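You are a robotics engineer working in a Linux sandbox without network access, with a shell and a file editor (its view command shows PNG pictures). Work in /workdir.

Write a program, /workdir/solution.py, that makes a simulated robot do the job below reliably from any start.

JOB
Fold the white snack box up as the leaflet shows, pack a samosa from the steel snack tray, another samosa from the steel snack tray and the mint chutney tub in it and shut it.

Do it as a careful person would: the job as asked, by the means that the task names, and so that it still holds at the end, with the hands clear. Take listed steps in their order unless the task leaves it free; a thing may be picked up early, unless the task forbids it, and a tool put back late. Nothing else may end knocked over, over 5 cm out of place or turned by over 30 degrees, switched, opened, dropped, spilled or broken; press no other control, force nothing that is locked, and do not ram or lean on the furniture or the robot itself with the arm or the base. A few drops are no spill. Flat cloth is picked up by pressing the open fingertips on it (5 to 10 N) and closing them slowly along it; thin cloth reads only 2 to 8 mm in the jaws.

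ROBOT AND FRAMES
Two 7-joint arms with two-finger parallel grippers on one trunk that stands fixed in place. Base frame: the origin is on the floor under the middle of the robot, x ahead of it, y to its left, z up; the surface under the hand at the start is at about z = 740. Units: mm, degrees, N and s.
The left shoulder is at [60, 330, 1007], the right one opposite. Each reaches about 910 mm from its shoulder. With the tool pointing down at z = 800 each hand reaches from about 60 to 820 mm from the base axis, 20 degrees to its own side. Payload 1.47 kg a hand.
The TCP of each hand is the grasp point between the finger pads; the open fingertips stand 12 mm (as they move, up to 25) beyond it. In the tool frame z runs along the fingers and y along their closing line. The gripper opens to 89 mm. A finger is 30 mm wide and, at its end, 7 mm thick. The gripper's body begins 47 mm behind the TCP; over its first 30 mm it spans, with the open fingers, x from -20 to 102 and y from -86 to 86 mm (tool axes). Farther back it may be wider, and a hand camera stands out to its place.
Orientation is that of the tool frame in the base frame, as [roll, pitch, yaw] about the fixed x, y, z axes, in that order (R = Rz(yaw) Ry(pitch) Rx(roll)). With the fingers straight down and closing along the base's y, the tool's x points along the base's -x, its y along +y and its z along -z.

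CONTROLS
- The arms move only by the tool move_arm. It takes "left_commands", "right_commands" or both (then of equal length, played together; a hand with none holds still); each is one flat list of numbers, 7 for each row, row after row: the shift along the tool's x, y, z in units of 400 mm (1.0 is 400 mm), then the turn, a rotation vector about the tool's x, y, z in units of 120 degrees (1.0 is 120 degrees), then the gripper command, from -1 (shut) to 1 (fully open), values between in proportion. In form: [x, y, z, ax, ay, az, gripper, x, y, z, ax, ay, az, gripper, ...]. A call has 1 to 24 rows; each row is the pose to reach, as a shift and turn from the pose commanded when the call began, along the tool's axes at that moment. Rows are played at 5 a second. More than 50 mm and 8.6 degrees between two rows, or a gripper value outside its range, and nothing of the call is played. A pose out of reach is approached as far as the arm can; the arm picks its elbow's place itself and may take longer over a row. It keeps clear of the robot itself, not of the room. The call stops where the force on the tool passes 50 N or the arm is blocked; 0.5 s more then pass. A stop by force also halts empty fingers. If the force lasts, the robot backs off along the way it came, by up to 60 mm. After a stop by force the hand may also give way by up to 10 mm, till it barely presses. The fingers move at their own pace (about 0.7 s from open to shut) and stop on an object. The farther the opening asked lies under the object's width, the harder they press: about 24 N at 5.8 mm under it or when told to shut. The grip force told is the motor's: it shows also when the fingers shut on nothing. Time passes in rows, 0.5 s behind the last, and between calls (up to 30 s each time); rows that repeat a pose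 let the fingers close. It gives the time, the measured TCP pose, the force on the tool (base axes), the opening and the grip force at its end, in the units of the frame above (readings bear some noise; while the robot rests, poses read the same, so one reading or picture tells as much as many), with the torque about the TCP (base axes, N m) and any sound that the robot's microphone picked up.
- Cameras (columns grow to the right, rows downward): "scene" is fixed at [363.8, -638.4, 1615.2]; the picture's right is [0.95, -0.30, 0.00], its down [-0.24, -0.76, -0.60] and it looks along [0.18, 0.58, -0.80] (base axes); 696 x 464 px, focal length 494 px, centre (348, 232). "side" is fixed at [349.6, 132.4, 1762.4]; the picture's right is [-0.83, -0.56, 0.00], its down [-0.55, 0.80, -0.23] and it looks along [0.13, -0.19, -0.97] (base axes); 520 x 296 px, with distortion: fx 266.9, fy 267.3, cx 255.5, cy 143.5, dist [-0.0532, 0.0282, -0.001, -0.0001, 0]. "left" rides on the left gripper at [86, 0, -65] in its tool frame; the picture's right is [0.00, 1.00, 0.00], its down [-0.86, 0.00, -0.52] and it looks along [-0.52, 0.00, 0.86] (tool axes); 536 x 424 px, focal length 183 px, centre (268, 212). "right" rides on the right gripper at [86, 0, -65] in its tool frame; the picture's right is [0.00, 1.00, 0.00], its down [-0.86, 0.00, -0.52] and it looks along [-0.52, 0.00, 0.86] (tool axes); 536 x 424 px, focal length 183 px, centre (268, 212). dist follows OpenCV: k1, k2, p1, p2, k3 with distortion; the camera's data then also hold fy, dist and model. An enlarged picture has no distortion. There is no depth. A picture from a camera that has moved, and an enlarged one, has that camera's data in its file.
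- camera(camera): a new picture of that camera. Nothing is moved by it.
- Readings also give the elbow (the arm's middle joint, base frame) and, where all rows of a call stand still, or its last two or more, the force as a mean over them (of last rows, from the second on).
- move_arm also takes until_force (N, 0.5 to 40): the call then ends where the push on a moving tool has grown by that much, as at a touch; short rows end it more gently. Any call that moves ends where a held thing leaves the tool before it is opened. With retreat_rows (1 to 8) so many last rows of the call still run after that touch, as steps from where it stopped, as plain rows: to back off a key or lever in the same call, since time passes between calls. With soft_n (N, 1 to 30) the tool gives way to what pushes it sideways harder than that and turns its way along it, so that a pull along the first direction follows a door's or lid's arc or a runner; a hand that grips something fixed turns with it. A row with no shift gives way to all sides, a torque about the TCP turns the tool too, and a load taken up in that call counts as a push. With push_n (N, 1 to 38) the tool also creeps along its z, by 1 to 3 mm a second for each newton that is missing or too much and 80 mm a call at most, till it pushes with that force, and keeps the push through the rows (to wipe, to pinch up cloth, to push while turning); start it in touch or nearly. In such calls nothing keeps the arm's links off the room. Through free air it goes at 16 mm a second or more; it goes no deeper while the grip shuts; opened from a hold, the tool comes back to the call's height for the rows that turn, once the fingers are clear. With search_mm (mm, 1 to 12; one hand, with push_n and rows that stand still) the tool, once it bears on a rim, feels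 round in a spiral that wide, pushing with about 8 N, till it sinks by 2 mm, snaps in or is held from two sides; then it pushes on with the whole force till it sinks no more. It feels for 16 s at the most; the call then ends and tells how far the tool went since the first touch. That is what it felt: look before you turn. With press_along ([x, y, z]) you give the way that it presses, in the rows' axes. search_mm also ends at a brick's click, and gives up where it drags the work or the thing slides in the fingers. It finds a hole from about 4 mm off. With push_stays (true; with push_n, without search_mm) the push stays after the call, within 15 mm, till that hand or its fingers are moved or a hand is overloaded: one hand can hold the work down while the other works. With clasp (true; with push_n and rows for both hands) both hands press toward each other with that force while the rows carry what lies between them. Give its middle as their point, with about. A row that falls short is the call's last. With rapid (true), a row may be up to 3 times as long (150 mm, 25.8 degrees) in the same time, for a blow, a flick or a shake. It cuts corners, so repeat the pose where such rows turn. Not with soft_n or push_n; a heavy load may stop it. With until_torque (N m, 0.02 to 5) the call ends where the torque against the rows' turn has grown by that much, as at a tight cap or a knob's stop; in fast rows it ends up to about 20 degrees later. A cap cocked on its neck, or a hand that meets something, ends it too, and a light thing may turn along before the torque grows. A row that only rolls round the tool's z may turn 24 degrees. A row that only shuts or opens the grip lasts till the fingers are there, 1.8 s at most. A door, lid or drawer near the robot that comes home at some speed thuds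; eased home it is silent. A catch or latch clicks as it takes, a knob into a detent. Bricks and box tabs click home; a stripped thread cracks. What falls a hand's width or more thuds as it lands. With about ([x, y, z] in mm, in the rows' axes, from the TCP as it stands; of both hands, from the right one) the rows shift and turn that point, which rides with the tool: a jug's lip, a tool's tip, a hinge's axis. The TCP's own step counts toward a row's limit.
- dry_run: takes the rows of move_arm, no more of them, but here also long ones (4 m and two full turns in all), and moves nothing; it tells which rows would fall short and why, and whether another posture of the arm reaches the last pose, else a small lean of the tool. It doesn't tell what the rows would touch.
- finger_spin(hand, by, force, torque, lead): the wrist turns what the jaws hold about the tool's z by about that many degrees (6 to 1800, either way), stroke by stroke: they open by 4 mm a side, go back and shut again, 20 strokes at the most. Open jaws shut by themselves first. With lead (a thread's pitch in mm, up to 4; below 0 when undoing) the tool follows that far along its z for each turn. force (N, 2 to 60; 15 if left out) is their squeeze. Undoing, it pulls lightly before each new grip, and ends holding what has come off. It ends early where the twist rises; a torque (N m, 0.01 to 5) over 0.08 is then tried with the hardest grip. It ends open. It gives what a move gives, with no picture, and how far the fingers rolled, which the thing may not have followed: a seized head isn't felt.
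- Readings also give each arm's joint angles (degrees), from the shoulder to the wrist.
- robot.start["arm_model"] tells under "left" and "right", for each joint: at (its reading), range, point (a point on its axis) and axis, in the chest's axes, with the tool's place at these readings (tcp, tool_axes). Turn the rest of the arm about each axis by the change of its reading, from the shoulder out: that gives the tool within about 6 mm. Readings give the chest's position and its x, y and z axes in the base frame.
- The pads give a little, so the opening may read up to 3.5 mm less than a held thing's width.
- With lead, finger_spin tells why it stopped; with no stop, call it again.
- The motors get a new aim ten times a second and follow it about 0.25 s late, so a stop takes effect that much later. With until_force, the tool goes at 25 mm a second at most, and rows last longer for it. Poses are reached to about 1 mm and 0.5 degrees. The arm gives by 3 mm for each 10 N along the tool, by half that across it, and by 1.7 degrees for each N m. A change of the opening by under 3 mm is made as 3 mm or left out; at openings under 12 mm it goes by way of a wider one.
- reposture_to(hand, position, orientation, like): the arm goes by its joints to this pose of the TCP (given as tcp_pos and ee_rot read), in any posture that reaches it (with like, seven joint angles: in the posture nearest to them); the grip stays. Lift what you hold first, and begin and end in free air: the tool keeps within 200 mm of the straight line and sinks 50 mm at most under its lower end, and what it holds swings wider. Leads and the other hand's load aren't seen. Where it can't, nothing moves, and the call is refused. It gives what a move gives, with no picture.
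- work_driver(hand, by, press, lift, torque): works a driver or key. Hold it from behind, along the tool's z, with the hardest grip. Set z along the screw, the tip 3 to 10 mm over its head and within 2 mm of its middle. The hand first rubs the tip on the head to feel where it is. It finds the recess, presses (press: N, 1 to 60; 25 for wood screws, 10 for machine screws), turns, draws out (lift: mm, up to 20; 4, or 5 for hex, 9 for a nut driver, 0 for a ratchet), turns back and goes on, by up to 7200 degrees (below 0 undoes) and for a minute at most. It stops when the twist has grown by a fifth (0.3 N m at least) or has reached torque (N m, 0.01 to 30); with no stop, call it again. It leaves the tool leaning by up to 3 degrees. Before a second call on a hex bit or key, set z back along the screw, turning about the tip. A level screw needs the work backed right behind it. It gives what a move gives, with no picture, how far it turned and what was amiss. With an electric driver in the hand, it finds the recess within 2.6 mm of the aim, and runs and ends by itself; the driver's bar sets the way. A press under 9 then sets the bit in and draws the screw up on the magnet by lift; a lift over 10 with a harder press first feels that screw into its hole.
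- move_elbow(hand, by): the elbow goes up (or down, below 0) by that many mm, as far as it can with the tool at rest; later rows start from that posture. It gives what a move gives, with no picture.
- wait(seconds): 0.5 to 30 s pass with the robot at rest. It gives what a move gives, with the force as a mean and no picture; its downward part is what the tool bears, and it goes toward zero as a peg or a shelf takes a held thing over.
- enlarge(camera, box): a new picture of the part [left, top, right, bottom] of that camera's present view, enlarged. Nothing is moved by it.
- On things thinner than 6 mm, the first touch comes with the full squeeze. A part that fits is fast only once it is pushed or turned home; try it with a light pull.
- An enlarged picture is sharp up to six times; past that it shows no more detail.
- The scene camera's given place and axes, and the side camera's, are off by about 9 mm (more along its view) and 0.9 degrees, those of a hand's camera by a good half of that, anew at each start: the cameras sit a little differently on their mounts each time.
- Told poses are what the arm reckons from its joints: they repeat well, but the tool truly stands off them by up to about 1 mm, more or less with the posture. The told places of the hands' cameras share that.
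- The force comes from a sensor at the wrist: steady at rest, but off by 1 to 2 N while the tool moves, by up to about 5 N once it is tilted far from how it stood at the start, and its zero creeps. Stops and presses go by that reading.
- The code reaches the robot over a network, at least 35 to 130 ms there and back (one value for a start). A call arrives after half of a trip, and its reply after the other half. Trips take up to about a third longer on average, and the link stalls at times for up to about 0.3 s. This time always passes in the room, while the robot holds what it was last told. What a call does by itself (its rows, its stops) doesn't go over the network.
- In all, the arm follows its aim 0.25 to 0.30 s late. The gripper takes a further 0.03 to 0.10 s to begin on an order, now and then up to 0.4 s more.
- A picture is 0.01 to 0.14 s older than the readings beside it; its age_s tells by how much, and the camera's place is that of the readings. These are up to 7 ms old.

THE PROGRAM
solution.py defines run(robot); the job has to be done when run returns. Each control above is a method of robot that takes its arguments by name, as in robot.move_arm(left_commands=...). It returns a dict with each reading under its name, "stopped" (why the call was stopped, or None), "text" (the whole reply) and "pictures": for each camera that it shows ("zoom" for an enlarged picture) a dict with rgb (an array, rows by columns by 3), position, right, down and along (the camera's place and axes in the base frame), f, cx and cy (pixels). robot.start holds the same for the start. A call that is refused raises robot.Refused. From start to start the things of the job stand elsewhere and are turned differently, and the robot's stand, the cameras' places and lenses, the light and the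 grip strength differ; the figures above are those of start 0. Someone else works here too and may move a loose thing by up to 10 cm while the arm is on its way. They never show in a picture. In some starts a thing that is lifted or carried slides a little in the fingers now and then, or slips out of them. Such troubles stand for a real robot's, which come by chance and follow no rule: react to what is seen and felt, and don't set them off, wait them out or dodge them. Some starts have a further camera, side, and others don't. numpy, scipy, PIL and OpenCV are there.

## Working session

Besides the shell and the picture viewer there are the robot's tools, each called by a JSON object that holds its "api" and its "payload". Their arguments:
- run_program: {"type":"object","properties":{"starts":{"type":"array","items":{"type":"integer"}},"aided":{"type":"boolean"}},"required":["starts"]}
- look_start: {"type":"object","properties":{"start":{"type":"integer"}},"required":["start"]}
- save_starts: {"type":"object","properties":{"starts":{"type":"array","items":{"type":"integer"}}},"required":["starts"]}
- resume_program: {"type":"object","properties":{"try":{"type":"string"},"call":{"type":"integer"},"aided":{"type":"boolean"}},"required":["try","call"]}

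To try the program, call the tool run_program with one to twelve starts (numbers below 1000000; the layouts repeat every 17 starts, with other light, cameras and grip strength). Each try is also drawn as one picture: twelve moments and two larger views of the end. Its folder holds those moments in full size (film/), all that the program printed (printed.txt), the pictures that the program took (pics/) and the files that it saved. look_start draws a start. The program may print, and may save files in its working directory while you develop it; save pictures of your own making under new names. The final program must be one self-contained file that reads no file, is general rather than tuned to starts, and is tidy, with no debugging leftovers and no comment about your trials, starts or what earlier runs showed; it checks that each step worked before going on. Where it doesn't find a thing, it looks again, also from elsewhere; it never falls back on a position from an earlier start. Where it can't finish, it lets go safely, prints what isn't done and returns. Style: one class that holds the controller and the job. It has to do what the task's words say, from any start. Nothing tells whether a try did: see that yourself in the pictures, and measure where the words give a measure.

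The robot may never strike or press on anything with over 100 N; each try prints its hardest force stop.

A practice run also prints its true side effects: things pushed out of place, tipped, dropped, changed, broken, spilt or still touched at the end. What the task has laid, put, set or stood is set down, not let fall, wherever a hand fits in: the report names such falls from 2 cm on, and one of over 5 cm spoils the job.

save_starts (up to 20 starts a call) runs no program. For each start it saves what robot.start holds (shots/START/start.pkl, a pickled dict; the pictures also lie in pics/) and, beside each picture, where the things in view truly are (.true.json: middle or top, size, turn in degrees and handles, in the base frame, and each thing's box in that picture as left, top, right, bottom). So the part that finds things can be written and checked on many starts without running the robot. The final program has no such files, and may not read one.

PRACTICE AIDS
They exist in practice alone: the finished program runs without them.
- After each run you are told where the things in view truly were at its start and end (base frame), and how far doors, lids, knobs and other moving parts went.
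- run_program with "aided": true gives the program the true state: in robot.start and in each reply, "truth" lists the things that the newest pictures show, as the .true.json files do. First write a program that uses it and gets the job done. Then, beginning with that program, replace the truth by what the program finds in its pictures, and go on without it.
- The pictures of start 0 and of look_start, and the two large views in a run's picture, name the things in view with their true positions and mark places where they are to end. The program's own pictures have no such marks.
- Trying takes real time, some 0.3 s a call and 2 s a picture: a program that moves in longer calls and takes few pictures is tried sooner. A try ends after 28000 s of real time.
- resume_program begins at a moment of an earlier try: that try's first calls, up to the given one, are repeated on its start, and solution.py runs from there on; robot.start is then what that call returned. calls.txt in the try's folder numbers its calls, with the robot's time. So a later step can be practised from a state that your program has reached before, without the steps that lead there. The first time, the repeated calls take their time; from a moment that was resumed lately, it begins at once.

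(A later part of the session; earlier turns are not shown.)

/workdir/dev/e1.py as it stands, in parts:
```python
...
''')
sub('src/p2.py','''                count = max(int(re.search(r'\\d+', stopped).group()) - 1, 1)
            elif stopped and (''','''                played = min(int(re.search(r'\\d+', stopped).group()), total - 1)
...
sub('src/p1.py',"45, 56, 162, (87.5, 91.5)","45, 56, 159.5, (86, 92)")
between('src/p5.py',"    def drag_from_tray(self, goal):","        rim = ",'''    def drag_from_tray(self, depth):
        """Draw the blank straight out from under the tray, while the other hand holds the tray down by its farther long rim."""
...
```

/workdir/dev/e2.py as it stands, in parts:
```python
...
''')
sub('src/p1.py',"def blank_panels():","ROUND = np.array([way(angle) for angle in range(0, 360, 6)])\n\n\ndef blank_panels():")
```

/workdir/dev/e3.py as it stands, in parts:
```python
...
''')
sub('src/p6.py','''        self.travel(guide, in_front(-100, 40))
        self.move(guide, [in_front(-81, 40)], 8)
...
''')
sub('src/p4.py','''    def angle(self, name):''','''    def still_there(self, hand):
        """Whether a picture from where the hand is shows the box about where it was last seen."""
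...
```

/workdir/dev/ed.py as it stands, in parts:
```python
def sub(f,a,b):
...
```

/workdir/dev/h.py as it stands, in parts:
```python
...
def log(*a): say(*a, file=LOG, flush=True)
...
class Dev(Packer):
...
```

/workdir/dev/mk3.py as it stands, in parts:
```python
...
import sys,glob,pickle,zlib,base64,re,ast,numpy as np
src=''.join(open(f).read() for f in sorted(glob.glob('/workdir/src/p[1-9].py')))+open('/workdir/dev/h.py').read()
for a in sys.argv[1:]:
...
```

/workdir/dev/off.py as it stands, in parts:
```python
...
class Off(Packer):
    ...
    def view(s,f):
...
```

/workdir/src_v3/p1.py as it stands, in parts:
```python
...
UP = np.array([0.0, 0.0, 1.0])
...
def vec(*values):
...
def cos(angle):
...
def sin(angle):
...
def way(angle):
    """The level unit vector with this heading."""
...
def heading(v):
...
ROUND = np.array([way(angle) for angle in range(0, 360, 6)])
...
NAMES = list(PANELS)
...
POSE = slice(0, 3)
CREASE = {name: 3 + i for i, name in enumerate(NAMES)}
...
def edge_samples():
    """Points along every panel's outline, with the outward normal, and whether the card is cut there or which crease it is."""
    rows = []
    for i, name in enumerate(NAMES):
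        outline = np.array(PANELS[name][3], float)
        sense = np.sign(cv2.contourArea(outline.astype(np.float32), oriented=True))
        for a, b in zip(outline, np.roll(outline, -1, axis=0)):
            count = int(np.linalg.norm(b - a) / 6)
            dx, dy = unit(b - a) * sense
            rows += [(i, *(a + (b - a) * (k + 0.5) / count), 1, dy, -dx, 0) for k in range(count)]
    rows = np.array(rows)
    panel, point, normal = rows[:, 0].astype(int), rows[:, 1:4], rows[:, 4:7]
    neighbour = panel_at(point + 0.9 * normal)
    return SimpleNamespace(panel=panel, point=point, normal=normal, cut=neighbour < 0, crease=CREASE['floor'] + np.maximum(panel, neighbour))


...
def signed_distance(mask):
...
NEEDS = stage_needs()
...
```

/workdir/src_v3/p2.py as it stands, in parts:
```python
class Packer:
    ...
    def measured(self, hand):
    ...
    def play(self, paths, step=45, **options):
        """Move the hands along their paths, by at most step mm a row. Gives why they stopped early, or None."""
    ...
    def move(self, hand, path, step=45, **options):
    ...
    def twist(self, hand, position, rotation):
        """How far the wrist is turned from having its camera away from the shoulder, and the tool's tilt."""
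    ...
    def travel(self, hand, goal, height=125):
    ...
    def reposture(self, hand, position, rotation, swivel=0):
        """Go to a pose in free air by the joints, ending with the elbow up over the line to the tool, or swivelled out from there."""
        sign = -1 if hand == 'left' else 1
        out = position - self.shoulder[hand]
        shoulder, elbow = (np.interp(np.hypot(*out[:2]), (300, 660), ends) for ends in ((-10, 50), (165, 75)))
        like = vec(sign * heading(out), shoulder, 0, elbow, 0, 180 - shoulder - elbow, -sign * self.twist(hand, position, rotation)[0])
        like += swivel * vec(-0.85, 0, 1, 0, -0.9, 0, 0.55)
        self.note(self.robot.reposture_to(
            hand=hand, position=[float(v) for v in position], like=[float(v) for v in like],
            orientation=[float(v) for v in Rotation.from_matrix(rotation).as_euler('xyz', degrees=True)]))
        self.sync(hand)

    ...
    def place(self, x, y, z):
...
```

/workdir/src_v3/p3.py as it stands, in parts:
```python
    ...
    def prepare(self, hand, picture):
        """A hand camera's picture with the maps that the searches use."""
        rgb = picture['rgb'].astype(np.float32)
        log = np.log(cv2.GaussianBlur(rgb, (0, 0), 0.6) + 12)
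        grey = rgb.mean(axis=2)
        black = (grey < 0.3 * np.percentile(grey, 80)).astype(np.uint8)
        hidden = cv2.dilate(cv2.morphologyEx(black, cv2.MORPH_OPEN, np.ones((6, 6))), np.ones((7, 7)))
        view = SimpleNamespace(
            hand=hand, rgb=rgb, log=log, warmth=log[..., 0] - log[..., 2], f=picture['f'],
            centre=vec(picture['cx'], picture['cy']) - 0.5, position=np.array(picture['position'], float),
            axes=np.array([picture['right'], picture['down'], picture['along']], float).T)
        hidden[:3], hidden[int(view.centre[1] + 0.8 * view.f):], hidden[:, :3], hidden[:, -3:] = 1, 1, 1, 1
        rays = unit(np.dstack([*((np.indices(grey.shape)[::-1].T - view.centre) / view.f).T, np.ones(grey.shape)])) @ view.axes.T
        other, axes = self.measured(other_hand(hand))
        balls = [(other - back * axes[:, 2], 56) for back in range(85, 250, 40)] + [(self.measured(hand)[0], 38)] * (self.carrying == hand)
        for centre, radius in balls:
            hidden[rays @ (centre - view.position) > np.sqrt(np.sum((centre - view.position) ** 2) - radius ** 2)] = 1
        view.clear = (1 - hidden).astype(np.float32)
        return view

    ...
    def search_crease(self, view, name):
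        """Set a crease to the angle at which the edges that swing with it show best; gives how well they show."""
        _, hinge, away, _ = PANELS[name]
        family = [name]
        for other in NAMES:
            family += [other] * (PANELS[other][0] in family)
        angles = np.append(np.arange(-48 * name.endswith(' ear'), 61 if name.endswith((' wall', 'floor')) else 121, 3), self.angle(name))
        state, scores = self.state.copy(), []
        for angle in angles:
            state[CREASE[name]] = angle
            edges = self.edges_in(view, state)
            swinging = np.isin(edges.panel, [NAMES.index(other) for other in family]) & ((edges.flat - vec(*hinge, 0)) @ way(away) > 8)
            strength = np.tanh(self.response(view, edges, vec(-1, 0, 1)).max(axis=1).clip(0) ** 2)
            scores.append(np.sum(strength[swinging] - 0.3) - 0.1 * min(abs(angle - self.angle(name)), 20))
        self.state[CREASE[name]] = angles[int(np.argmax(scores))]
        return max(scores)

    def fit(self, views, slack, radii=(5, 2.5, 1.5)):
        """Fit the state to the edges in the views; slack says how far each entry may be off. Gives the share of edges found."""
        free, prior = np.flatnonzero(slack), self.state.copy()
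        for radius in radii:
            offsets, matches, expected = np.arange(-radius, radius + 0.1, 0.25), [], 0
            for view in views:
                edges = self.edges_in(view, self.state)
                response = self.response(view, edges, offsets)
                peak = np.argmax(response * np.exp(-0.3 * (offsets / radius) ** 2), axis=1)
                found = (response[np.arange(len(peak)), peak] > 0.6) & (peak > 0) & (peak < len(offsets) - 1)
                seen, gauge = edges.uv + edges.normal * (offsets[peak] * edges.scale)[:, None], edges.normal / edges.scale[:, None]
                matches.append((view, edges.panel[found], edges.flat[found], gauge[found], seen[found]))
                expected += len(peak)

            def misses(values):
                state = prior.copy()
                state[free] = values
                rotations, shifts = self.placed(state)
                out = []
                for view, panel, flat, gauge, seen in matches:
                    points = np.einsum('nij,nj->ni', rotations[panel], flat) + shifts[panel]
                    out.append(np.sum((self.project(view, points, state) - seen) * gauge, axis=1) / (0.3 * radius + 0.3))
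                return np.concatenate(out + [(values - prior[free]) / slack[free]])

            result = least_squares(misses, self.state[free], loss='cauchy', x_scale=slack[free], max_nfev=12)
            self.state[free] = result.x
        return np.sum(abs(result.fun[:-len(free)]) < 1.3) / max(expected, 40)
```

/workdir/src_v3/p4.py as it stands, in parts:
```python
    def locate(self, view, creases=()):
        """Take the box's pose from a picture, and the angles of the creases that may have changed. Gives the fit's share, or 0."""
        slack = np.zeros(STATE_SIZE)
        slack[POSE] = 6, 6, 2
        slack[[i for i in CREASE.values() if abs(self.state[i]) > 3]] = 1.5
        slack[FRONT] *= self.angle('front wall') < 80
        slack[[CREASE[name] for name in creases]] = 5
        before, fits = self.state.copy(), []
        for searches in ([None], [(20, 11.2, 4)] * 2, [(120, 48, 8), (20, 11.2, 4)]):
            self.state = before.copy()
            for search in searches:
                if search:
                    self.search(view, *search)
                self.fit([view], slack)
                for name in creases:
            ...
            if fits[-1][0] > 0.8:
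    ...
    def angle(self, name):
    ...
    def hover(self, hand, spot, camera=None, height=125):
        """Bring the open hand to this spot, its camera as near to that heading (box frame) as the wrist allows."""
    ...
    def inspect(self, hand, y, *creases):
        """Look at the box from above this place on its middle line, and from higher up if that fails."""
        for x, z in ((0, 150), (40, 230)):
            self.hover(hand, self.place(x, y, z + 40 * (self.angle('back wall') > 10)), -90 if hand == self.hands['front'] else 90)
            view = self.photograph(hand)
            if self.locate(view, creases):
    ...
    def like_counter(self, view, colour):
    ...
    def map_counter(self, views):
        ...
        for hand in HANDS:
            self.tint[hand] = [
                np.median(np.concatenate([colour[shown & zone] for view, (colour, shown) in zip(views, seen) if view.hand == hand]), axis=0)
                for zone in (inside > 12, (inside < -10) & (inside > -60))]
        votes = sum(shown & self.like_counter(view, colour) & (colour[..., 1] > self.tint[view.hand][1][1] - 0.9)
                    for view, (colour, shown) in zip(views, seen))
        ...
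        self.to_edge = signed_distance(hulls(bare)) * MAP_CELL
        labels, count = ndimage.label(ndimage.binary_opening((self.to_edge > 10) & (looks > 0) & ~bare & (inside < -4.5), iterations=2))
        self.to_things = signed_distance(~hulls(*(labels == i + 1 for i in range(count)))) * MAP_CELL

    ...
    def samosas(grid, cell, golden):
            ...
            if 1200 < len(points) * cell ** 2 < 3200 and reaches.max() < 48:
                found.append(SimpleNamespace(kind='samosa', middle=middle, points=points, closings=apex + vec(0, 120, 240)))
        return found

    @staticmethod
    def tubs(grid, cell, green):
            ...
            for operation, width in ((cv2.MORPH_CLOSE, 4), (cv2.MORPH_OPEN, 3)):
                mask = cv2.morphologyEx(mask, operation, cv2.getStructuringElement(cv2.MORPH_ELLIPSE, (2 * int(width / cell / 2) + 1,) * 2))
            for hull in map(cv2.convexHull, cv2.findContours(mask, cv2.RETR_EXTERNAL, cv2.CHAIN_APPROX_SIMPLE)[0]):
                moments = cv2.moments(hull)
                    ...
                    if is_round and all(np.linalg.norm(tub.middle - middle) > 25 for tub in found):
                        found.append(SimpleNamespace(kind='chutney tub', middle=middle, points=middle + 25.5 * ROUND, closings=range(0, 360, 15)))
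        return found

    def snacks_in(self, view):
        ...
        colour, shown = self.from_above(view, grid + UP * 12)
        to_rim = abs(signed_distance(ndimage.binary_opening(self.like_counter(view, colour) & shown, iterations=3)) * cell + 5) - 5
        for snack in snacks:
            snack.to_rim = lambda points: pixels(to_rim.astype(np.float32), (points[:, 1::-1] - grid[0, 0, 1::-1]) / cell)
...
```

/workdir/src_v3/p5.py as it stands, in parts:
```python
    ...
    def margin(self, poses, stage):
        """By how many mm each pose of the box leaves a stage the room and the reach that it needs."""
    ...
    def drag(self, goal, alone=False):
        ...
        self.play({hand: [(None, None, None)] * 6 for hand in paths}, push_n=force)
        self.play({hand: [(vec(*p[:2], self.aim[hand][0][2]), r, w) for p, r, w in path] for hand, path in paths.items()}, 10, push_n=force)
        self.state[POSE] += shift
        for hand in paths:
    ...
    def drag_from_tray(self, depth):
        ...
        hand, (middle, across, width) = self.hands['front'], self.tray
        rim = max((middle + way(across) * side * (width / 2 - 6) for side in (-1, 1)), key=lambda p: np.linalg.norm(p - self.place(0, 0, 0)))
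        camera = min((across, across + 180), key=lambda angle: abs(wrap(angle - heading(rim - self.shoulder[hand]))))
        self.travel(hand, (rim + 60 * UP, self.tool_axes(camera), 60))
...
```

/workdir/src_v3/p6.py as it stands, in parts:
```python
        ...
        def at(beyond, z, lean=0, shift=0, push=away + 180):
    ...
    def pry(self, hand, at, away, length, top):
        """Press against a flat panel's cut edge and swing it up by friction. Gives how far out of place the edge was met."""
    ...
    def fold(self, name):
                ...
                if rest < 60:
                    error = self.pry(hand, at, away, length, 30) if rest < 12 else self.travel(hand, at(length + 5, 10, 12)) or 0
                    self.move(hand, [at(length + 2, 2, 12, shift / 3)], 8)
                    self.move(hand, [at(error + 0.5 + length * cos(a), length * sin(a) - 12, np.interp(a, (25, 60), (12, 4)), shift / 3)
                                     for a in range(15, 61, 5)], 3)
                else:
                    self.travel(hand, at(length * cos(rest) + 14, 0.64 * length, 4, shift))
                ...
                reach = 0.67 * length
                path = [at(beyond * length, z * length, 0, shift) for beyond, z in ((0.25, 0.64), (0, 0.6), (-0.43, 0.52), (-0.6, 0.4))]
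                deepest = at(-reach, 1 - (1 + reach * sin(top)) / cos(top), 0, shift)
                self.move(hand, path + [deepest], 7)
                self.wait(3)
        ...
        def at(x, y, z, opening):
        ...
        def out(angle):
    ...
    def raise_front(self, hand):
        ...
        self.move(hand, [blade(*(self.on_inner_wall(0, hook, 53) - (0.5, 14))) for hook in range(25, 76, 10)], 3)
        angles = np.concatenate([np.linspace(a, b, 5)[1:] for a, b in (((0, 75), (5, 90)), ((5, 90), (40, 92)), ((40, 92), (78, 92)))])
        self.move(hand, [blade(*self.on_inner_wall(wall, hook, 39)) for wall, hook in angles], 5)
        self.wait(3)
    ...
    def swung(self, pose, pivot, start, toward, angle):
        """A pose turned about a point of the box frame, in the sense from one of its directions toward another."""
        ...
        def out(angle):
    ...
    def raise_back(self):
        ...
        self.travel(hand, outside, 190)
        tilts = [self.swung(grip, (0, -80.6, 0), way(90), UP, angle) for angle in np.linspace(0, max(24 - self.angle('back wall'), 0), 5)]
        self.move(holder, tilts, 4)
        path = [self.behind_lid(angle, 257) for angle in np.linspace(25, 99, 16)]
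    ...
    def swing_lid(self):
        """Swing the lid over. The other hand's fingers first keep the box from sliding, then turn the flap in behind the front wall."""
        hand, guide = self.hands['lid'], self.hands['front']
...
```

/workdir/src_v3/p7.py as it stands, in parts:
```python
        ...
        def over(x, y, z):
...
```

```bash
cd /workdir; cat > dev/e26.py <<'EOF'
import sys; sys.path.insert(0,'/workdir/dev')
from ed import sub
sub('src/p1.py',"""    return SimpleNamespace(panel=panel, point=point, normal=normal, cut=neighbour < 0, crease=CREASE['floor'] + np.maximum(panel, neighbour))
""","""    crease = CREASE['floor'] + np.maximum(panel, neighbour)
    return SimpleNamespace(panel=panel, point=point, normal=normal, cut=neighbour < 0, crease=crease)
""")
sub('src/p2.py','''"""Go to a pose in free air by the joints, ending with the elbow up over the line to the tool, or swivelled out from there."""''',
 '''"""Go to a pose in free air by the joints, with the elbow up over the line to the tool, or swivelled out."""''')
sub('src/p2.py',"""        like = vec(sign * heading(out), shoulder, 0, elbow, 0, 180 - shoulder - elbow, -sign * self.twist(hand, position, rotation)[0])
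""","""        twist = self.twist(hand, position, rotation)[0]
        like = vec(sign * heading(out), shoulder, 0, elbow, 0, 180 - shoulder - elbow, -sign * twist)
""")
sub('src/p3.py',"""        balls = [(other - back * axes[:, 2], 56) for back in range(85, 250, 40)] + [(self.measured(hand)[0], 38)] * (self.carrying == hand)
""","""        balls = [(other - back * axes[:, 2], 56) for back in range(85, 250, 40)]
        if self.carrying == hand:
            balls.append((self.measured(hand)[0], 38))
""")
sub('src/p3.py',"""        angles = np.append(np.arange(-48 * name.endswith(' ear'), 61 if name.endswith((' wall', 'floor')) else 121, 3), self.angle(name))
""","""        lowest, highest = -48 if name.endswith(' ear') else 0, 60 if name.endswith((' wall', 'floor')) else 120
        angles = np.append(np.arange(lowest, highest + 1, 3), self.angle(name))
""")
sub('src/p3.py',"""            swinging = np.isin(edges.panel, [NAMES.index(other) for other in family]) & ((edges.flat - vec(*hinge, 0)) @ way(away) > 8)
""","""            swinging = np.isin(edges.panel, [NAMES.index(other) for other in family])
            swinging &= (edges.flat - vec(*hinge, 0)) @ way(away) > 8
""")
sub('src/p3.py',"""                seen, gauge = edges.uv + edges.normal * (offsets[peak] * edges.scale)[:, None], edges.normal / edges.scale[:, None]
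""","""                seen = edges.uv + edges.normal * (offsets[peak] * edges.scale)[:, None]
                gauge = edges.normal / edges.scale[:, None]
""")
sub('src/p4.py','''"""Take the box's pose from a picture, and the angles of the creases that may have changed. Gives the fit's share, or 0."""''',
 '''"""Take the box's pose and the angles of these creases from a picture. Gives the share of edges found, or 0."""''')
sub('src/p4.py',"""        for x, z in ((0, 150), (40, 230)):
            self.hover(hand, self.place(x, y, z + 40 * (self.angle('back wall') > 10)), -90 if hand == self.hands['front'] else 90)
""","""        camera = -90 if hand == self.hands['front'] else 90
        for x, z in ((0, 150), (40, 230)):
            self.hover(hand, self.place(x, y, z + 40 * (self.angle('back wall') > 10)), camera)
""")
sub('src/p4.py',"""            self.tint[hand] = [
                np.median(np.concatenate([colour[shown & zone] for view, (colour, shown) in zip(views, seen) if view.hand == hand]), axis=0)
                for zone in (inside > 12, (inside < -10) & (inside > -60))]
""","""            own = [look for view, look in zip(views, seen) if view.hand == hand]
            self.tint[hand] = [np.median(np.concatenate([colour[shown & zone] for colour, shown in own]), axis=0)
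                               for zone in (inside > 12, (inside < -10) & (inside > -60))]
""")
sub('src/p4.py',"""        labels, count = ndimage.label(ndimage.binary_opening((self.to_edge > 10) & (looks > 0) & ~bare & (inside < -4.5), iterations=2))
""","""        covered = (self.to_edge > 10) & (looks > 0) & ~bare & (inside < -4.5)
        labels, count = ndimage.label(ndimage.binary_opening(covered, iterations=2))
""")
sub('src/p4.py',"""                mask = cv2.morphologyEx(mask, operation, cv2.getStructuringElement(cv2.MORPH_ELLIPSE, (2 * int(width / cell / 2) + 1,) * 2))
""","""                disc = cv2.getStructuringElement(cv2.MORPH_ELLIPSE, (2 * int(width / cell / 2) + 1,) * 2)
                mask = cv2.morphologyEx(mask, operation, disc)
""")
sub('src/p4.py',"""                        found.append(SimpleNamespace(kind='chutney tub', middle=middle, points=middle + 25.5 * ROUND, closings=range(0, 360, 15)))
""","""                        found.append(SimpleNamespace(
                            kind='chutney tub', middle=middle, points=middle + 25.5 * ROUND, closings=range(0, 360, 15)))
""")
sub('src/p4.py',"""        to_rim = abs(signed_distance(ndimage.binary_opening(self.like_counter(view, colour) & shown, iterations=3)) * cell + 5) - 5
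""","""        bare = ndimage.binary_opening(self.like_counter(view, colour) & shown, iterations=3)
        to_rim = abs(signed_distance(bare) * cell + 5) - 5
""")
sub('src/p5.py',"""        self.play({hand: [(vec(*p[:2], self.aim[hand][0][2]), r, w) for p, r, w in path] for hand, path in paths.items()}, 10, push_n=force)
""","""        paths = {hand: [(vec(*p[:2], self.aim[hand][0][2]), r, w) for p, r, w in path] for hand, path in paths.items()}
        self.play(paths, 10, push_n=force)
""")
sub('src/p5.py',"""        rim = max((middle + way(across) * side * (width / 2 - 6) for side in (-1, 1)), key=lambda p: np.linalg.norm(p - self.place(0, 0, 0)))
""","""        rims = [middle + way(across) * side * (width / 2 - 6) for side in (-1, 1)]
        rim = max(rims, key=lambda spot: np.linalg.norm(spot - self.place(0, 0, 0)))
""")
sub('src/p6.py',"""                    error = self.pry(hand, at, away, length, 30) if rest < 12 else self.travel(hand, at(length + 5, 10, 12)) or 0
                    self.move(hand, [at(length + 2, 2, 12, shift / 3)], 8)
                    self.move(hand, [at(error + 0.5 + length * cos(a), length * sin(a) - 12, np.interp(a, (25, 60), (12, 4)), shift / 3)
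                                     for a in range(15, 61, 5)], 3)
""","""                    error = self.pry(hand, at, away, length, 30) if rest < 12 else 0
                    if rest >= 12:
                        self.travel(hand, at(length + 5, 10, 12))
                    self.move(hand, [at(length + 2, 2, 12, shift / 3)], 8)
                    arc = [(error + 0.5 + length * cos(a), length * sin(a) - 12, np.interp(a, (25, 60), (12, 4)))
                           for a in range(15, 61, 5)]
                    self.move(hand, [at(*point, shift / 3) for point in arc], 3)
""")
sub('src/p6.py',"""                path = [at(beyond * length, z * length, 0, shift) for beyond, z in ((0.25, 0.64), (0, 0.6), (-0.43, 0.52), (-0.6, 0.4))]
""","""                path = [at(beyond * length, z * length, 0, shift)
                        for beyond, z in ((0.25, 0.64), (0, 0.6), (-0.43, 0.52), (-0.6, 0.4))]
""")
sub('src/p6.py',"""        angles = np.concatenate([np.linspace(a, b, 5)[1:] for a, b in (((0, 75), (5, 90)), ((5, 90), (40, 92)), ((40, 92), (78, 92)))])
""","""        keys = [(0, 75), (5, 90), (40, 92), (78, 92)]
        angles = np.concatenate([np.linspace(a, b, 5)[1:] for a, b in zip(keys, keys[1:])])
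""")
sub('src/p6.py',"""        tilts = [self.swung(grip, (0, -80.6, 0), way(90), UP, angle) for angle in np.linspace(0, max(24 - self.angle('back wall'), 0), 5)]
""","""        tilt = max(24 - self.angle('back wall'), 0)
        tilts = [self.swung(grip, (0, -80.6, 0), way(90), UP, angle) for angle in np.linspace(0, tilt, 5)]
""")
sub('src/p6.py','''"""Swing the lid over. The other hand's fingers first keep the box from sliding, then turn the flap in behind the front wall."""''',
 '''"""Swing the lid over. The other hand keeps the box from sliding, then turns the flap in behind the front wall."""''')
EOF
python3 dev/e26.py && awk 'length>130 {print FILENAME":"FNR": "length}' src/p*.py
cat > dev/x3.py <<'EOF'
Dev.elbow_room = lambda s, poses: np.full(len(poses), 1e3)
_bp = Dev.better_pose
_forced = set()
def _better(s, stage):
    if stage in ('back wall', 'packing', 'lid') and stage not in _forced:
        _forced.add(stage)
        here = s.state[POSE]
        moves = np.array([(x, y, a) for x in (-30, 0, 30) for y in (-30, 30) for a in (-8, 8)], float)
        m = np.min([s.margin(here + moves, n) for n in list(NEEDS)[list(NEEDS).index(stage):]], axis=0)
        log('  forced pull', moves[np.argmax(m)], m.max())
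        return here + moves[np.argmax(m)]
    return _bp(s, stage)
Dev.better_pose = _better
EOF
python3 dev/mk3.py extra=x3.py
```

```text
(no output)
```

{"api": "run_program", "payload": {"starts": [112,106,137,138], "aided": true}}

```text
start 112: the program ran to its end; ended at 861 s after 404 calls; force stops 0; side effects: none; picture: runs/094_start112/film.png
truly, at the start (base frame, mm): white snack box middle [452.0, -56.0, 741.0], turned 152.0 degrees; samosa middle [493.0, 303.0, 754.0], turned -126.0 degrees; white snack box inside top [451.0, -57.0, 742.0], turned 152.0 degrees; samosa middle [556.0, 248.0, 754.0], turned -76.0 degrees; mint chutney tub middle [616.0, 183.0, 756.0], turned -134.0 degrees; white snack box front wall middle [503.0, 39.0, 741.0], turned to -0.0 degrees (shut 90.0, open 0.0); white snack box back wall middle [400.0, -151.0, 741.0], turned to -0.0 degrees (shut 90.0, open 0.0); white snack box left side middle [561.0, -115.0, 741.0], turned to -0.0 degrees (shut 90.0, open 0.0); white snack box right side middle [343.0, 3.0, 741.0], turned to -0.0 degrees (shut 90.0, open 0.0); white snack box wall top middle [518.0, 66.0, 741.0], turned to 0.0 degrees (shut 90.0, open 0.0); white snack box left front ear middle [611.0, -21.0, 741.0], turned to -0.0 degrees (shut 90.0, open 0.0); white snack box left back ear middle [510.0, -209.0, 741.0], turned to 0.0 degrees (shut 90.0, open 0.0); white snack box inner wall middle [532.0, 92.0, 741.0], turned to 0.0 degrees (shut 90.0, open 0.0); white snack box right front ear middle [394.0, 97.0, 741.0], turned to -0.0 degrees (shut 90.0, open 0.0); white snack box right back ear middle [292.0, -91.0, 741.0], turned to 0.0 degrees (shut 90.0, open 0.0); steel snack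 tray middle [551.0, 245.0, 746.0], turned -134.0 degrees
truly, at the end (base frame, mm): white snack box middle [464.0, -96.0, 741.0], turned -180.0 degrees; samosa middle [415.0, -110.0, 752.0], turned 0.0 degrees; white snack box inside top [464.0, -97.0, 742.0], turned -180.0 degrees; mint chutney tub middle [463.0, -73.0, 754.0], turned -119.0 degrees; white snack box wall top middle [464.0, -18.0, 797.0], turned to 84.6 degrees (shut 90.0, open 0.0); white snack box lid flap middle [464.0, -25.0, 774.0], turned to 88.0 degrees (shut 90.0, open 0.0); white snack box front wall middle [464.0, -16.0, 769.0], turned to 89.5 degrees (shut 90.0, open 0.0); white snack box inner wall middle [464.0, -21.0, 770.0], turned to 94.6 degrees (shut 90.0, open 0.0); white snack box left front ear middle [530.0, -18.0, 768.0], turned to 89.6 degrees (shut 90.0, open 0.0); white snack box right front ear middle [397.0, -19.0, 769.0], turned to 89.6 degrees (shut 90.0, open 0.0); white snack box lid middle [464.0, -101.0, 797.0], turned to 91.8 degrees (shut 90.0, open 0.0); white snack box left lid wing middle [554.0, -97.0, 776.0], turned to 95.9 degrees (shut 90.0, open 0.0); white snack box right lid wing middle [374.0, -98.0, 776.0], turned to 95.8 degrees (shut 90.0, open 0.0); white snack box left side middle [560.0, -96.0, 769.0], turned to 90.5 degrees (shut 90.0, open 0.0); white snack box right side middle [368.0, -96.0, 769.0], turned to 90.0 degrees (shut 90.0, open 0.0); white snack box back wall middle [464.0, -176.0, 769.0], turned to 87.9 degrees (shut 90.0, open 0.0)
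truly, parts that move: white snack box front wall turns from 90 (shut) to 0 (open) degrees: -0 at the start, -0.1 to 90.6 on the way, 89.5 at the end; white snack box back wall turns from 90 (shut) to 0 (open) degrees: -0 at the start, -0.5 to 90.4 on the way, 87.9 at the end; white snack box left side turns from 90 (shut) to 0 (open) degrees: -0 at the start, -0 to 153.4 on the way, 90.5 at the end; white snack box right side turns from 90 (shut) to 0 (open) degrees: -0 at the start, -0 to 156.2 on the way, 90 at the end; white snack box wall top turns from 90 (shut) to 0 (open) degrees: 0 at the start, 0 to 92.4 on the way, 84.6 at the end; white snack box left front ear turns from 90 (shut) to 0 (open) degrees: -0 at the start, -41.7 to 153.1 on the way, 89.6 at the end; white snack box left back ear turns from 90 (shut) to 0 (open) degrees: 0 at the start, -41.7 to 154.1 on the way, 89.5 at the end; white snack box inner wall turns from 90 (shut) to 0 (open) degrees: 0 at the start, 0 to 139.9 on the way, 94.6 at the end
The box is folded, packed and shut.
END 861.4 || front:90 top:85 inn:95 back:88 lid:92 flap:88 NS:90 NW:96 NBE:90 NFE:90 FS:90 FW:96 FBE:90 FFE:90 @464,-96,180

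start 106: the program ran to its end; ended at 889 s after 417 calls; force stops 0; side effects: none; picture: runs/094_start106/film.png
truly, at the start (base frame, mm): white snack box middle [408.0, -214.0, 741.0], turned -175.0 degrees; samosa middle [552.0, 200.0, 754.0], turned 127.0 degrees; white snack box inside top [408.0, -216.0, 742.0], turned -175.0 degrees; samosa middle [632.0, 175.0, 754.0], turned 77.0 degrees; mint chutney tub middle [472.0, 237.0, 756.0], turned 69.0 degrees; white snack box left back ear middle [541.0, -309.0, 741.0], turned to 0.0 degrees (shut 90.0, open 0.0); snack box leaflet middle [717.0, -186.0, 873.0], turned -102.0 degrees; white snack box left side middle [532.0, -203.0, 741.0], turned to 0.0 degrees (shut 90.0, open 0.0); steel snack tray middle [556.0, 205.0, 746.0], turned 69.0 degrees; white snack box left lid wing middle [542.0, -418.0, 741.0], turned to 0.0 degrees (shut 90.0, open 0.0); white snack box back wall middle [418.0, -322.0, 741.0], turned to -0.0 degrees (shut 90.0, open 0.0); white snack box lid middle [428.0, -425.0, 741.0], turned to 0.0 degrees (shut 90.0, open 0.0); white snack box left front ear middle [521.0, -97.0, 741.0], turned to -0.0 degrees (shut 90.0, open 0.0); white snack box front wall middle [398.0, -107.0, 741.0], turned to -0.0 degrees (shut 90.0, open 0.0); white snack box lid flap middle [438.0, -525.0, 741.0], turned to -0.0 degrees (shut 90.0, open 0.0); white snack box right back ear middle [295.0, -332.0, 741.0], turned to 0.0 degrees (shut 90.0, open 0.0)
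truly, at the end (base frame, mm): white snack box middle [409.0, -138.0, 741.0], turned 175.0 degrees; samosa middle [367.0, -158.0, 752.0], turned -124.0 degrees; white snack box inside top [408.0, -139.0, 742.0], turned 175.0 degrees; samosa middle [443.0, -167.0, 752.0], turned 116.0 degrees; mint chutney tub middle [408.0, -114.0, 754.0], turned 78.0 degrees; white snack box wall top middle [416.0, -60.0, 797.0], turned to 83.0 degrees (shut 90.0, open 0.0); white snack box lid flap middle [415.0, -67.0, 773.0], turned to 87.9 degrees (shut 90.0, open 0.0); white snack box front wall middle [416.0, -58.0, 769.0], turned to 89.5 degrees (shut 90.0, open 0.0); white snack box inner wall middle [415.0, -63.0, 770.0], turned to 96.3 degrees (shut 90.0, open 0.0); white snack box left front ear middle [482.0, -67.0, 769.0], turned to 89.6 degrees (shut 90.0, open 0.0); white snack box right front ear middle [349.0, -54.0, 769.0], turned to 89.6 degrees (shut 90.0, open 0.0); white snack box lid middle [408.0, -143.0, 797.0], turned to 92.0 degrees (shut 90.0, open 0.0); white snack box right lid wing middle [318.0, -131.0, 775.0], turned to 95.3 degrees (shut 90.0, open 0.0); white snack box left lid wing middle [499.0, -147.0, 775.0], turned to 95.0 degrees (shut 90.0, open 0.0); white snack box right side middle [313.0, -129.0, 769.0], turned to 89.9 degrees (shut 90.0, open 0.0); white snack box left side middle [504.0, -146.0, 769.0], turned to 89.4 degrees (shut 90.0, open 0.0)
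truly, parts that move: white snack box left back ear turns from 90 (shut) to 0 (open) degrees: 0 at the start, -42.8 to 153.1 on the way, 89.5 at the end; white snack box left side turns from 90 (shut) to 0 (open) degrees: 0 at the start, 0 to 153.7 on the way, 89.4 at the end; white snack box left lid wing turns from 90 (shut) to 0 (open) degrees: 0 at the start, 0 to 164.2 on the way, 95 at the end; white snack box back wall turns from 90 (shut) to 0 (open) degrees: -0 at the start, -0.1 to 90.4 on the way, 87.9 at the end; white snack box lid turns from 90 (shut) to 0 (open) degrees: 0 at the start, -1.7 to 92.1 on the way, 92 at the end; white snack box left front ear turns from 90 (shut) to 0 (open) degrees: -0 at the start, -42.9 to 153.5 on the way, 89.6 at the end; white snack box front wall turns from 90 (shut) to 0 (open) degrees: -0 at the start, -0.1 to 90.6 on the way, 89.5 at the end; white snack box lid flap turns from 90 (shut) to 0 (open) degrees: -0 at the start, -0 to 146.7 on the way, 87.9 at the end
The box is folded, packed and shut.
END 888.7 || front:90 top:83 inn:96 back:88 lid:92 flap:88 NS:90 NW:95 NBE:90 NFE:90 FS:89 FW:95 FBE:90 FFE:90 @409,-138,175

start 137: the program ran to its end; ended at 1016 s after 483 calls; force stops 0; side effects: none; picture: runs/094_start137/film.png
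truly, at the start (base frame, mm): white snack box middle [440.0, -240.0, 741.0], turned 180.0 degrees; samosa middle [380.0, 48.0, 754.0], turned -49.0 degrees; white snack box inside top [440.0, -242.0, 742.0], turned 180.0 degrees; samosa middle [447.0, 98.0, 754.0], turned 1.0 degrees; mint chutney tub middle [524.0, 142.0, 756.0], turned -57.0 degrees; steel snack tray middle [449.0, 92.0, 746.0], turned -57.0 degrees; white snack box right side middle [316.0, -240.0, 741.0], turned to -0.0 degrees (shut 90.0, open 0.0); white snack box right back ear middle [316.0, -347.0, 741.0], turned to 0.0 degrees (shut 90.0, open 0.0); white snack box back wall middle [440.0, -348.0, 741.0], turned to -0.0 degrees (shut 90.0, open 0.0); white snack box inner wall middle [440.0, -72.0, 741.0], turned to -0.0 degrees (shut 90.0, open 0.0); white snack box right front ear middle [316.0, -133.0, 741.0], turned to -0.0 degrees (shut 90.0, open 0.0); white snack box front wall middle [440.0, -133.0, 741.0], turned to -0.0 degrees (shut 90.0, open 0.0); white snack box wall top middle [440.0, -102.0, 741.0], turned to -0.0 degrees (shut 90.0, open 0.0); white snack box right lid wing middle [325.0, -456.0, 741.0], turned to 0.0 degrees (shut 90.0, open 0.0); white snack box lid middle [439.0, -452.0, 741.0], turned to 0.0 degrees (shut 90.0, open 0.0); white snack box left side middle [564.0, -241.0, 741.0], turned to 0.0 degrees (shut 90.0, open 0.0)
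truly, at the end (base frame, mm): white snack box middle [513.0, -163.0, 741.0], turned -175.0 degrees; samosa middle [467.0, -180.0, 752.0], turned 5.0 degrees; white snack box inside top [513.0, -164.0, 742.0], turned -175.0 degrees; samosa middle [558.0, -173.0, 752.0], turned 4.0 degrees; mint chutney tub middle [510.0, -139.0, 754.0], turned -30.0 degrees; white snack box wall top middle [506.0, -86.0, 797.0], turned to 84.4 degrees (shut 90.0, open 0.0); white snack box lid flap middle [506.0, -92.0, 775.0], turned to 88.6 degrees (shut 90.0, open 0.0); white snack box front wall middle [506.0, -84.0, 769.0], turned to 89.5 degrees (shut 90.0, open 0.0); white snack box inner wall middle [506.0, -89.0, 770.0], turned to 94.8 degrees (shut 90.0, open 0.0); white snack box right front ear middle [439.0, -92.0, 769.0], turned to 89.6 degrees (shut 90.0, open 0.0); white snack box left front ear middle [572.0, -80.0, 769.0], turned to 89.6 degrees (shut 90.0, open 0.0); white snack box lid middle [514.0, -169.0, 798.0], turned to 91.2 degrees (shut 90.0, open 0.0); white snack box right lid wing middle [424.0, -173.0, 776.0], turned to 96.6 degrees (shut 90.0, open 0.0); white snack box left lid wing middle [602.0, -156.0, 776.0], turned to 97.3 degrees (shut 90.0, open 0.0); white snack box right side middle [417.0, -172.0, 769.0], turned to 89.4 degrees (shut 90.0, open 0.0); white snack box left side middle [609.0, -154.0, 769.0], turned to 89.7 degrees (shut 90.0, open 0.0)
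truly, parts that move: white snack box right side turns from 90 (shut) to 0 (open) degrees: -0 at the start, -0 to 156.9 on the way, 89.4 at the end; white snack box right back ear turns from 90 (shut) to 0 (open) degrees: 0 at the start, -56.2 to 155 on the way, 89.5 at the end; white snack box back wall turns from 90 (shut) to 0 (open) degrees: -0 at the start, -0.1 to 90.4 on the way, 87.8 at the end; white snack box inner wall turns from 90 (shut) to 0 (open) degrees: -0 at the start, -0 to 136 on the way, 94.8 at the end; white snack box right front ear turns from 90 (shut) to 0 (open) degrees: -0 at the start, -56.3 to 154.2 on the way, 89.6 at the end; white snack box front wall turns from 90 (shut) to 0 (open) degrees: -0 at the start, -0.1 to 90.5 on the way, 89.5 at the end; white snack box wall top turns from 90 (shut) to 0 (open) degrees: -0 at the start, -0 to 91.4 on the way, 84.4 at the end; white snack box right lid wing turns from 90 (shut) to 0 (open) degrees: 0 at the start, 0 to 164.8 on the way, 96.6 at the end
The box is folded, packed and shut.
END 1016.1 || front:90 top:84 inn:95 back:88 lid:91 flap:89 NS:89 NW:97 NBE:90 NFE:90 FS:90 FW:97 FBE:88 FFE:90 @513,-163,185

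start 138: the program ran to its end; ended at 834 s after 390 calls; force stops 0; side effects: none; picture: runs/094_start138/film.png
truly, at the start (base frame, mm): white snack box middle [384.0, -26.0, 741.0], turned -178.0 degrees; samosa middle [483.0, 213.0, 756.0], turned 91.0 degrees; white snack box inside top [384.0, -27.0, 742.0], turned -178.0 degrees; samosa middle [400.0, 219.0, 756.0], turned 141.0 degrees; mint chutney tub middle [313.0, 236.0, 757.0], turned 83.0 degrees; white snack box left side middle [508.0, -22.0, 741.0], turned to 0.0 degrees (shut 90.0, open 0.0); white snack box left back ear middle [511.0, -128.0, 741.0], turned to 0.0 degrees (shut 90.0, open 0.0); white snack box left front ear middle [504.0, 85.0, 741.0], turned to -0.0 degrees (shut 90.0, open 0.0); white snack box back wall middle [387.0, -134.0, 741.0], turned to 0.1 degrees (shut 90.0, open 0.0); white snack box front wall middle [380.0, 82.0, 741.0], turned to 0.0 degrees (shut 90.0, open 0.0); white snack box wall top middle [379.0, 112.0, 741.0], turned to -0.1 degrees (shut 90.0, open 0.0); white snack box left lid wing middle [506.0, -237.0, 741.0], turned to 0.0 degrees (shut 90.0, open 0.0); snack box leaflet middle [773.0, -120.0, 873.0], turned -91.0 degrees; white snack box inner wall middle [378.0, 142.0, 741.0], turned to -0.1 degrees (shut 90.0, open 0.0); white snack box lid middle [391.0, -238.0, 741.0], turned to -0.1 degrees (shut 90.0, open 0.0); roti cloth middle [506.0, 581.0, 753.0], its own corners [[430.0, 586.0, 741.0], [506.0, 628.0, 741.0], [632.0, 632.0, 741.0], [519.0, 530.0, 741.0]], 30% lying open
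truly, at the end (base frame, mm): white snack box middle [447.0, -68.0, 741.0], turned 175.0 degrees; samosa middle [391.0, -87.0, 752.0], turned 114.0 degrees; white snack box inside top [447.0, -69.0, 742.0], turned 175.0 degrees; samosa middle [488.0, -86.0, 752.0], turned -6.0 degrees; mint chutney tub middle [448.0, -44.0, 754.0], turned 93.0 degrees; white snack box wall top middle [454.0, 9.0, 797.0], turned to 83.5 degrees (shut 90.0, open 0.0); white snack box lid flap middle [453.0, 3.0, 773.0], turned to 87.7 degrees (shut 90.0, open 0.0); white snack box front wall middle [454.0, 11.0, 769.0], turned to 89.5 degrees (shut 90.0, open 0.0); white snack box inner wall middle [454.0, 6.0, 770.0], turned to 95.7 degrees (shut 90.0, open 0.0); white snack box right front ear middle [387.0, 15.0, 769.0], turned to 89.6 degrees (shut 90.0, open 0.0); white snack box left front ear middle [520.0, 3.0, 769.0], turned to 89.6 degrees (shut 90.0, open 0.0); white snack box lid middle [446.0, -74.0, 797.0], turned to 92.2 degrees (shut 90.0, open 0.0); white snack box right lid wing middle [357.0, -62.0, 775.0], turned to 96.9 degrees (shut 90.0, open 0.0); white snack box left lid wing middle [537.0, -78.0, 775.0], turned to 95.1 degrees (shut 90.0, open 0.0); white snack box right side middle [351.0, -60.0, 769.0], turned to 90.2 degrees (shut 90.0, open 0.0); white snack box left side middle [542.0, -77.0, 769.0], turned to 90.2 degrees (shut 90.0, open 0.0)
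truly, parts that move: white snack box left side turns from 90 (shut) to 0 (open) degrees: 0 at the start, 0 to 155 on the way, 90.2 at the end; white snack box left back ear turns from 90 (shut) to 0 (open) degrees: 0 at the start, -48 to 154.5 on the way, 89.5 at the end; white snack box left front ear turns from 90 (shut) to 0 (open) degrees: -0 at the start, -48.1 to 153.4 on the way, 89.6 at the end; white snack box back wall turns from 90 (shut) to 0 (open) degrees: 0.1 at the start, -0.3 to 90.4 on the way, 87.9 at the end; white snack box front wall turns from 90 (shut) to 0 (open) degrees: 0 at the start, -0.1 to 90.6 on the way, 89.5 at the end; white snack box wall top turns from 90 (shut) to 0 (open) degrees: -0.1 at the start, -0.1 to 91 on the way, 83.5 at the end; white snack box left lid wing turns from 90 (shut) to 0 (open) degrees: 0 at the start, 0 to 163 on the way, 95.1 at the end; white snack box inner wall turns from 90 (shut) to 0 (open) degrees: -0.1 at the start, -0.1 to 139.2 on the way, 95.7 at the end
The box is folded, packed and shut.
END 834.4 || front:90 top:84 inn:96 back:88 lid:92 flap:88 NS:90 NW:97 NBE:90 NFE:90 FS:90 FW:95 FBE:90 FFE:90 @447,-68,175
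```

```bash
cd /workdir; python3 dev/summ.py '094_*'; for d in runs/094_*; do echo $d; grep -E 'forced|trying|move by' $d/log.txt; grep -c 'pull>' $d/trace.txt; grep -E 'reposture' $d/trace.txt | cut -c1-140; grep -E 'STOP' $d/trace.txt | sed 's/.*STOP//' | sed 's/[0-9]\+/N/g' | sort | uniq -c; done
```

```text
start106 drags 2 pull 0 pry 7 bends 2 ears 4 lock 3 picks 3 looks 4 Fswing 2 FAILED 0 maxerr [1.7 4.9 0.8] heard ['click, click '] NS:93(+0) NS:89(+1) FS:91(+1) flap:85(-2) FW:98(+1) FW:95(+1) NW:96(+0) FS:89(+5) flap:88(-14)
start112 drags 4 pull 0 pry 7 bends 1 ears 4 lock 3 picks 3 looks 4 Fswing 3 FAILED 0 maxerr [7.9 5.9 1. ] heard ['click, click '] NS:92(+0) NS:89(+1) FS:91(+0) flap:86(-2) FW:96(+0) NW:96(-0) NS:90(+9) FS:91(-7) flap:88(-14)
start137 drags 6 pull 0 pry 7 bends 2 ears 4 lock 3 picks 3 looks 4 Fswing 3 FAILED 0 maxerr [ 3.8 10.2  0.6] heard ['click, click '] NS:93(-0) NS:89(-0) FS:92(-0) FS:88(+0) flap:87(-1) FW:98(+0) NW:97(+0) NS:89(+6) FW:98(+7) NW:97(-4) NW:97(-4) flap:89(-15) NW:97(-4)
start138 drags 3 pull 0 pry 6 bends 0 ears 4 lock 3 picks 3 looks 3 Fswing 2 FAILED 0 maxerr [9.7 6.1 0.9] heard ['click, click '] NS:90(-1) FS:92(-1) flap:86(-2) FW:95(+1) NW:97(+1) NS:90(+11) FS:90(-8) flap:88(-15)
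runs/094_start106
  move by [ 0. 32. -4.] [14. 21. 26. 26. 26. 19. 19. 17. 44. 71.]
  forced pull [-30. -30.   8.] 6.3178559199840265
  forced pull [ 0. 30. -8.] 60.87370086761405
  forced pull [30. 30. -8.] 102.06198965942383
15
3 7s survey>overview>reposture reposture_to | l [406.5 199.7 310. ] F[-0.2 -0.  -0.4] w88.8/0 j[ 0. 36.] ||  @408,-214,-175
6 13s survey>overview>reposture reposture_to | r [ 406.4 -250.3  309.2] F[0.3 0.2 0.2] w88.8/0 j[ 0. 24.] ||  @408,-214,-175
      4  stopped in row N (left hand): the force on the tool changed by as much as was asked; the commanded pose now lies on the row's line, as far along as the tool got
      3  stopped in row N (left hand): the held thing left the tool; the commanded pose is now the measured one
      6  stopped in row N (right hand): the force on the tool changed by as much as was asked; the commanded pose now lies on the row's line, as far along as the tool got
      1  stopped in row N (right hand): the held thing left the tool; the commanded pose is now the measured one
runs/094_start112
  move by [ 16. -16.  20.] [ 14.  14.  14.  14.  78.  78.  62.  14.  82. 105.]
  move by [8. 0. 8.] [ 20.  20.  20.  20.  86.  80.  53.  20.  84. 113.]
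  forced pull [ 0. 30.  8.] 36.009971618652344
  forced pull [-30. -30.  -8.] 93.625
  forced pull [ 30. -30.   8.] 107.14305646923606
15
3 7s survey>overview>reposture reposture_to | l [406.4 200.  309.5] F[ 0.1 -0.7  0.8] w88.7/0 j[ 0. 36.] ||  @452,-56,152
6 13s survey>overview>reposture reposture_to | r [ 406.  -250.5  309.4] F[ 0.3 -0.2  1.7] w88.7/0 j[ 0. 24.] ||  @452,-56,152
      5  stopped in row N (left hand): the force on the tool changed by as much as was asked; the commanded pose now lies on the row's line, as far along as the tool got
      3  stopped in row N (left hand): the held thing left the tool; the commanded pose is now the measured one
      6  stopped in row N (right hand): the force on the tool changed by as much as was asked; the commanded pose now lies on the row's line, as far along as the tool got
      1  stopped in row N (right hand): the held thing left the tool; the commanded pose is now the measured one
runs/094_start137
  move by [0. 0. 8.] [ 18.  18.   2.  -8.  85. -50. -50. -50. -17.  45.]
  move by [0. 0. 4.] [ 17.  20.   0. -10.  85. -52. -52. -52. -17.  38.]
  move by [ 40.  40. -32.] [  8.  19. -64.  19.  36. -12. -12. -26. -22.  67.]
  forced pull [ 0. 30.  8.] 2.697877977879216
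  forced pull [ 0. 30.  8.] 25.768848419189453
  forced pull [ 30. -30.   8.] 72.81822967529297
15
3 7s survey>overview>reposture reposture_to | l [405.9 199.6 309.7] F[0.3 0.1 0.3] w88.8/0 j[ 0. 37.] ||  @440,-240,-180
6 13s survey>overview>reposture reposture_to | r [ 406.3 -249.6  309.9] F[0. 0. 0.] w88.8/0 j[ 0. 24.] ||  @440,-240,-180
      4  stopped in row N (left hand): the force on the tool changed by as much as was asked; the commanded pose now lies on the row's line, as far along as the tool got
      3  stopped in row N (left hand): the held thing left the tool; the commanded pose is now the measured one
      6  stopped in row N (right hand): the force on the tool changed by as much as was asked; the commanded pose now lies on the row's line, as far along as the tool got
      2  stopped in row N (right hand): the held thing left the tool; the commanded pose is now the measured one
runs/094_start138
  move by [ 56. -40.   0.] [22. 48. 48. 16. 81. 60. 57. 19. 87. 94.]
  forced pull [-30.  30.   8.] 35.5
  forced pull [30. 30. -8.] 104.18832397460938
  forced pull [  0. -30.  -8.] 109.43597486442775
15
3 5s survey>overview>reposture reposture_to | l [405.7 200.3 310.1] F[-0.1 -0.2  0. ] w88.8/0 j[-0. 37.] ||  @384,-26,-178
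6 12s survey>overview>reposture reposture_to | r [ 405.6 -250.1  309.5] F[-0.1  0.1  0.3] w88.8/0 j[ 0. 24.] ||  @384,-26,-178
      5  stopped in row N (left hand): the force on the tool changed by as much as was asked; the commanded pose now lies on the row's line, as far along as the tool got
      3  stopped in row N (left hand): the held thing left the tool; the commanded pose is now the measured one
      5  stopped in row N (right hand): the force on the tool changed by as much as was asked; the commanded pose now lies on the row's line, as far along as the tool got
      1  stopped in row N (right hand): the held thing left the tool; the commanded pose is now the measured one
```

```bash
cd /workdir; cat dev/summ.py; python3 dev/summ.py '0[6-9]*' 2>/dev/null | awk '{for(i=1;i<=NF;i++){if($i=="picks")p=$(i+1); if($i=="looks")l=$(i+1)}; if(p>3||l>4) print $1,p,l}' | head -30; ls runs | wc -l; grep -l thud runs/*/trace.txt | head
```

```text
import sys,glob,re,os,numpy as np
for run in sorted(sum((glob.glob('/workdir/runs/'+p) for p in sys.argv[1:]),[])):
    T=open(run+'/trace.txt').read().splitlines(); L=open(run+'/log.txt').read()
    def n(p): return sum(bool(re.search(p,l)) for l in T)
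    F=[(max([np.linalg.norm([float(x) for x in f.split()]) for f in re.findall(r'F\[([^\]]*)\]',l)] or [0]),l.split()[2]) for l in T]
    def mf(p): return max([max([np.linalg.norm([float(x) for x in f.split()]) for f in re.findall(r'F\[([^\]]*)\]',l)] or [0]) for l in T if re.search(p,l)] or [0])
    err=np.array([[float(x) for x in m.split()] for m in re.findall(r'^  #\d+ \d+s [ .\d]+\[([^\]]*)\]',L,re.M)] or [[0,0,0]])
    ang=[f'{a}:{b}({c})' for a,b,c in re.findall(r' (NS|FS|NW|FW|flap):(\d+)\(([-+]\d+)\)',L) if int(b)>5]
    print(os.path.basename(run)[4:],'drags',n(r'drag>travel'),'pull',n('pull>travel'),'pry',n(r'pry>press'),'bends',n(r' fold>travel'),'ears',n('turn_ear>travel'),'lock',n('lock_front>press'),'picks',n(r'pick>') or n(r'set_down')//2,'looks',n('reach_for>photograph'),
      'Fswing %.0f'%mf(r'swing_lid '),'FAILED',L.count('FAILED'),'maxerr',abs(err).max(axis=0),'heard',sorted(set(re.findall(r'heard: ?([a-z, ]*)',' '.join(T)))),' '.join(ang))
164
```

```bash
cd /workdir; for d in runs/*/; do if [ -f $d/trace.txt ]; then a=$(grep -c ' pack>look_down>photograph' $d/trace.txt); b=$(grep -c 'pack>reach_for>photograph' $d/trace.txt); c=$(grep -E 'carry.*STOP' $d/trace.txt | grep -c 'left the tool'); [ $a -gt 0 ] && echo -n "$(basename $d):$a/$b/$c  "; fi; done; echo; grep -h -i -E 'slip|slid|moved|someone' runs/*/printed.txt | sort | uniq -c | head; grep -il -E 'slip|someone' runs/*/calls.txt | head
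```

```text
069_start3:5/5/0  069_start4:4/3/0  069_start8:5/14/0  070_start10:4/3/0  070_start12:4/3/0  070_start13:4/3/0  070_start14:4/3/0  070_start15:4/3/0  070_start16:4/3/0  070_start2:4/3/0  070_start6:5/7/1  073_start34:4/5/0  073_start36:4/7/0  073_start41:4/3/0  073_start44:4/3/0  073_start45:6/15/0  073_start47:4/3/0  074_start52:4/3/0  074_start54:4/6/0  074_start56:4/5/0  074_start57:4/4/0  074_start59:4/3/0  074_start60:4/3/0  074_start62:4/3/0  074_start65:4/3/0  092_start112:4/5/0  092_start137:4/3/0  092_start138:4/3/0  092_start140:4/3/0  092_start142:4/3/0  092_start146:4/4/0  092_start147:4/4/0  092_start150:4/4/0  092_start151:4/3/0  093_start136:4/5/0  093_start139:4/3/1  093_start141:4/4/0  093_start143:4/4/0  093_start144:4/3/0  093_start145:4/4/0  093_start148:4/3/0  093_start149:4/4/0  093_start152:4/4/0  094_start106:4/4/0  094_start112:4/4/0  094_start137:5/4/0  094_start138:4/3/0  
      1 Refused: row 1 steps farther than a row can; nothing moved
      1 The hands could not be taken clear: row 1 steps farther than a row can; nothing moved.
      2 sides: the box would not slide to where there is room; trying again
```

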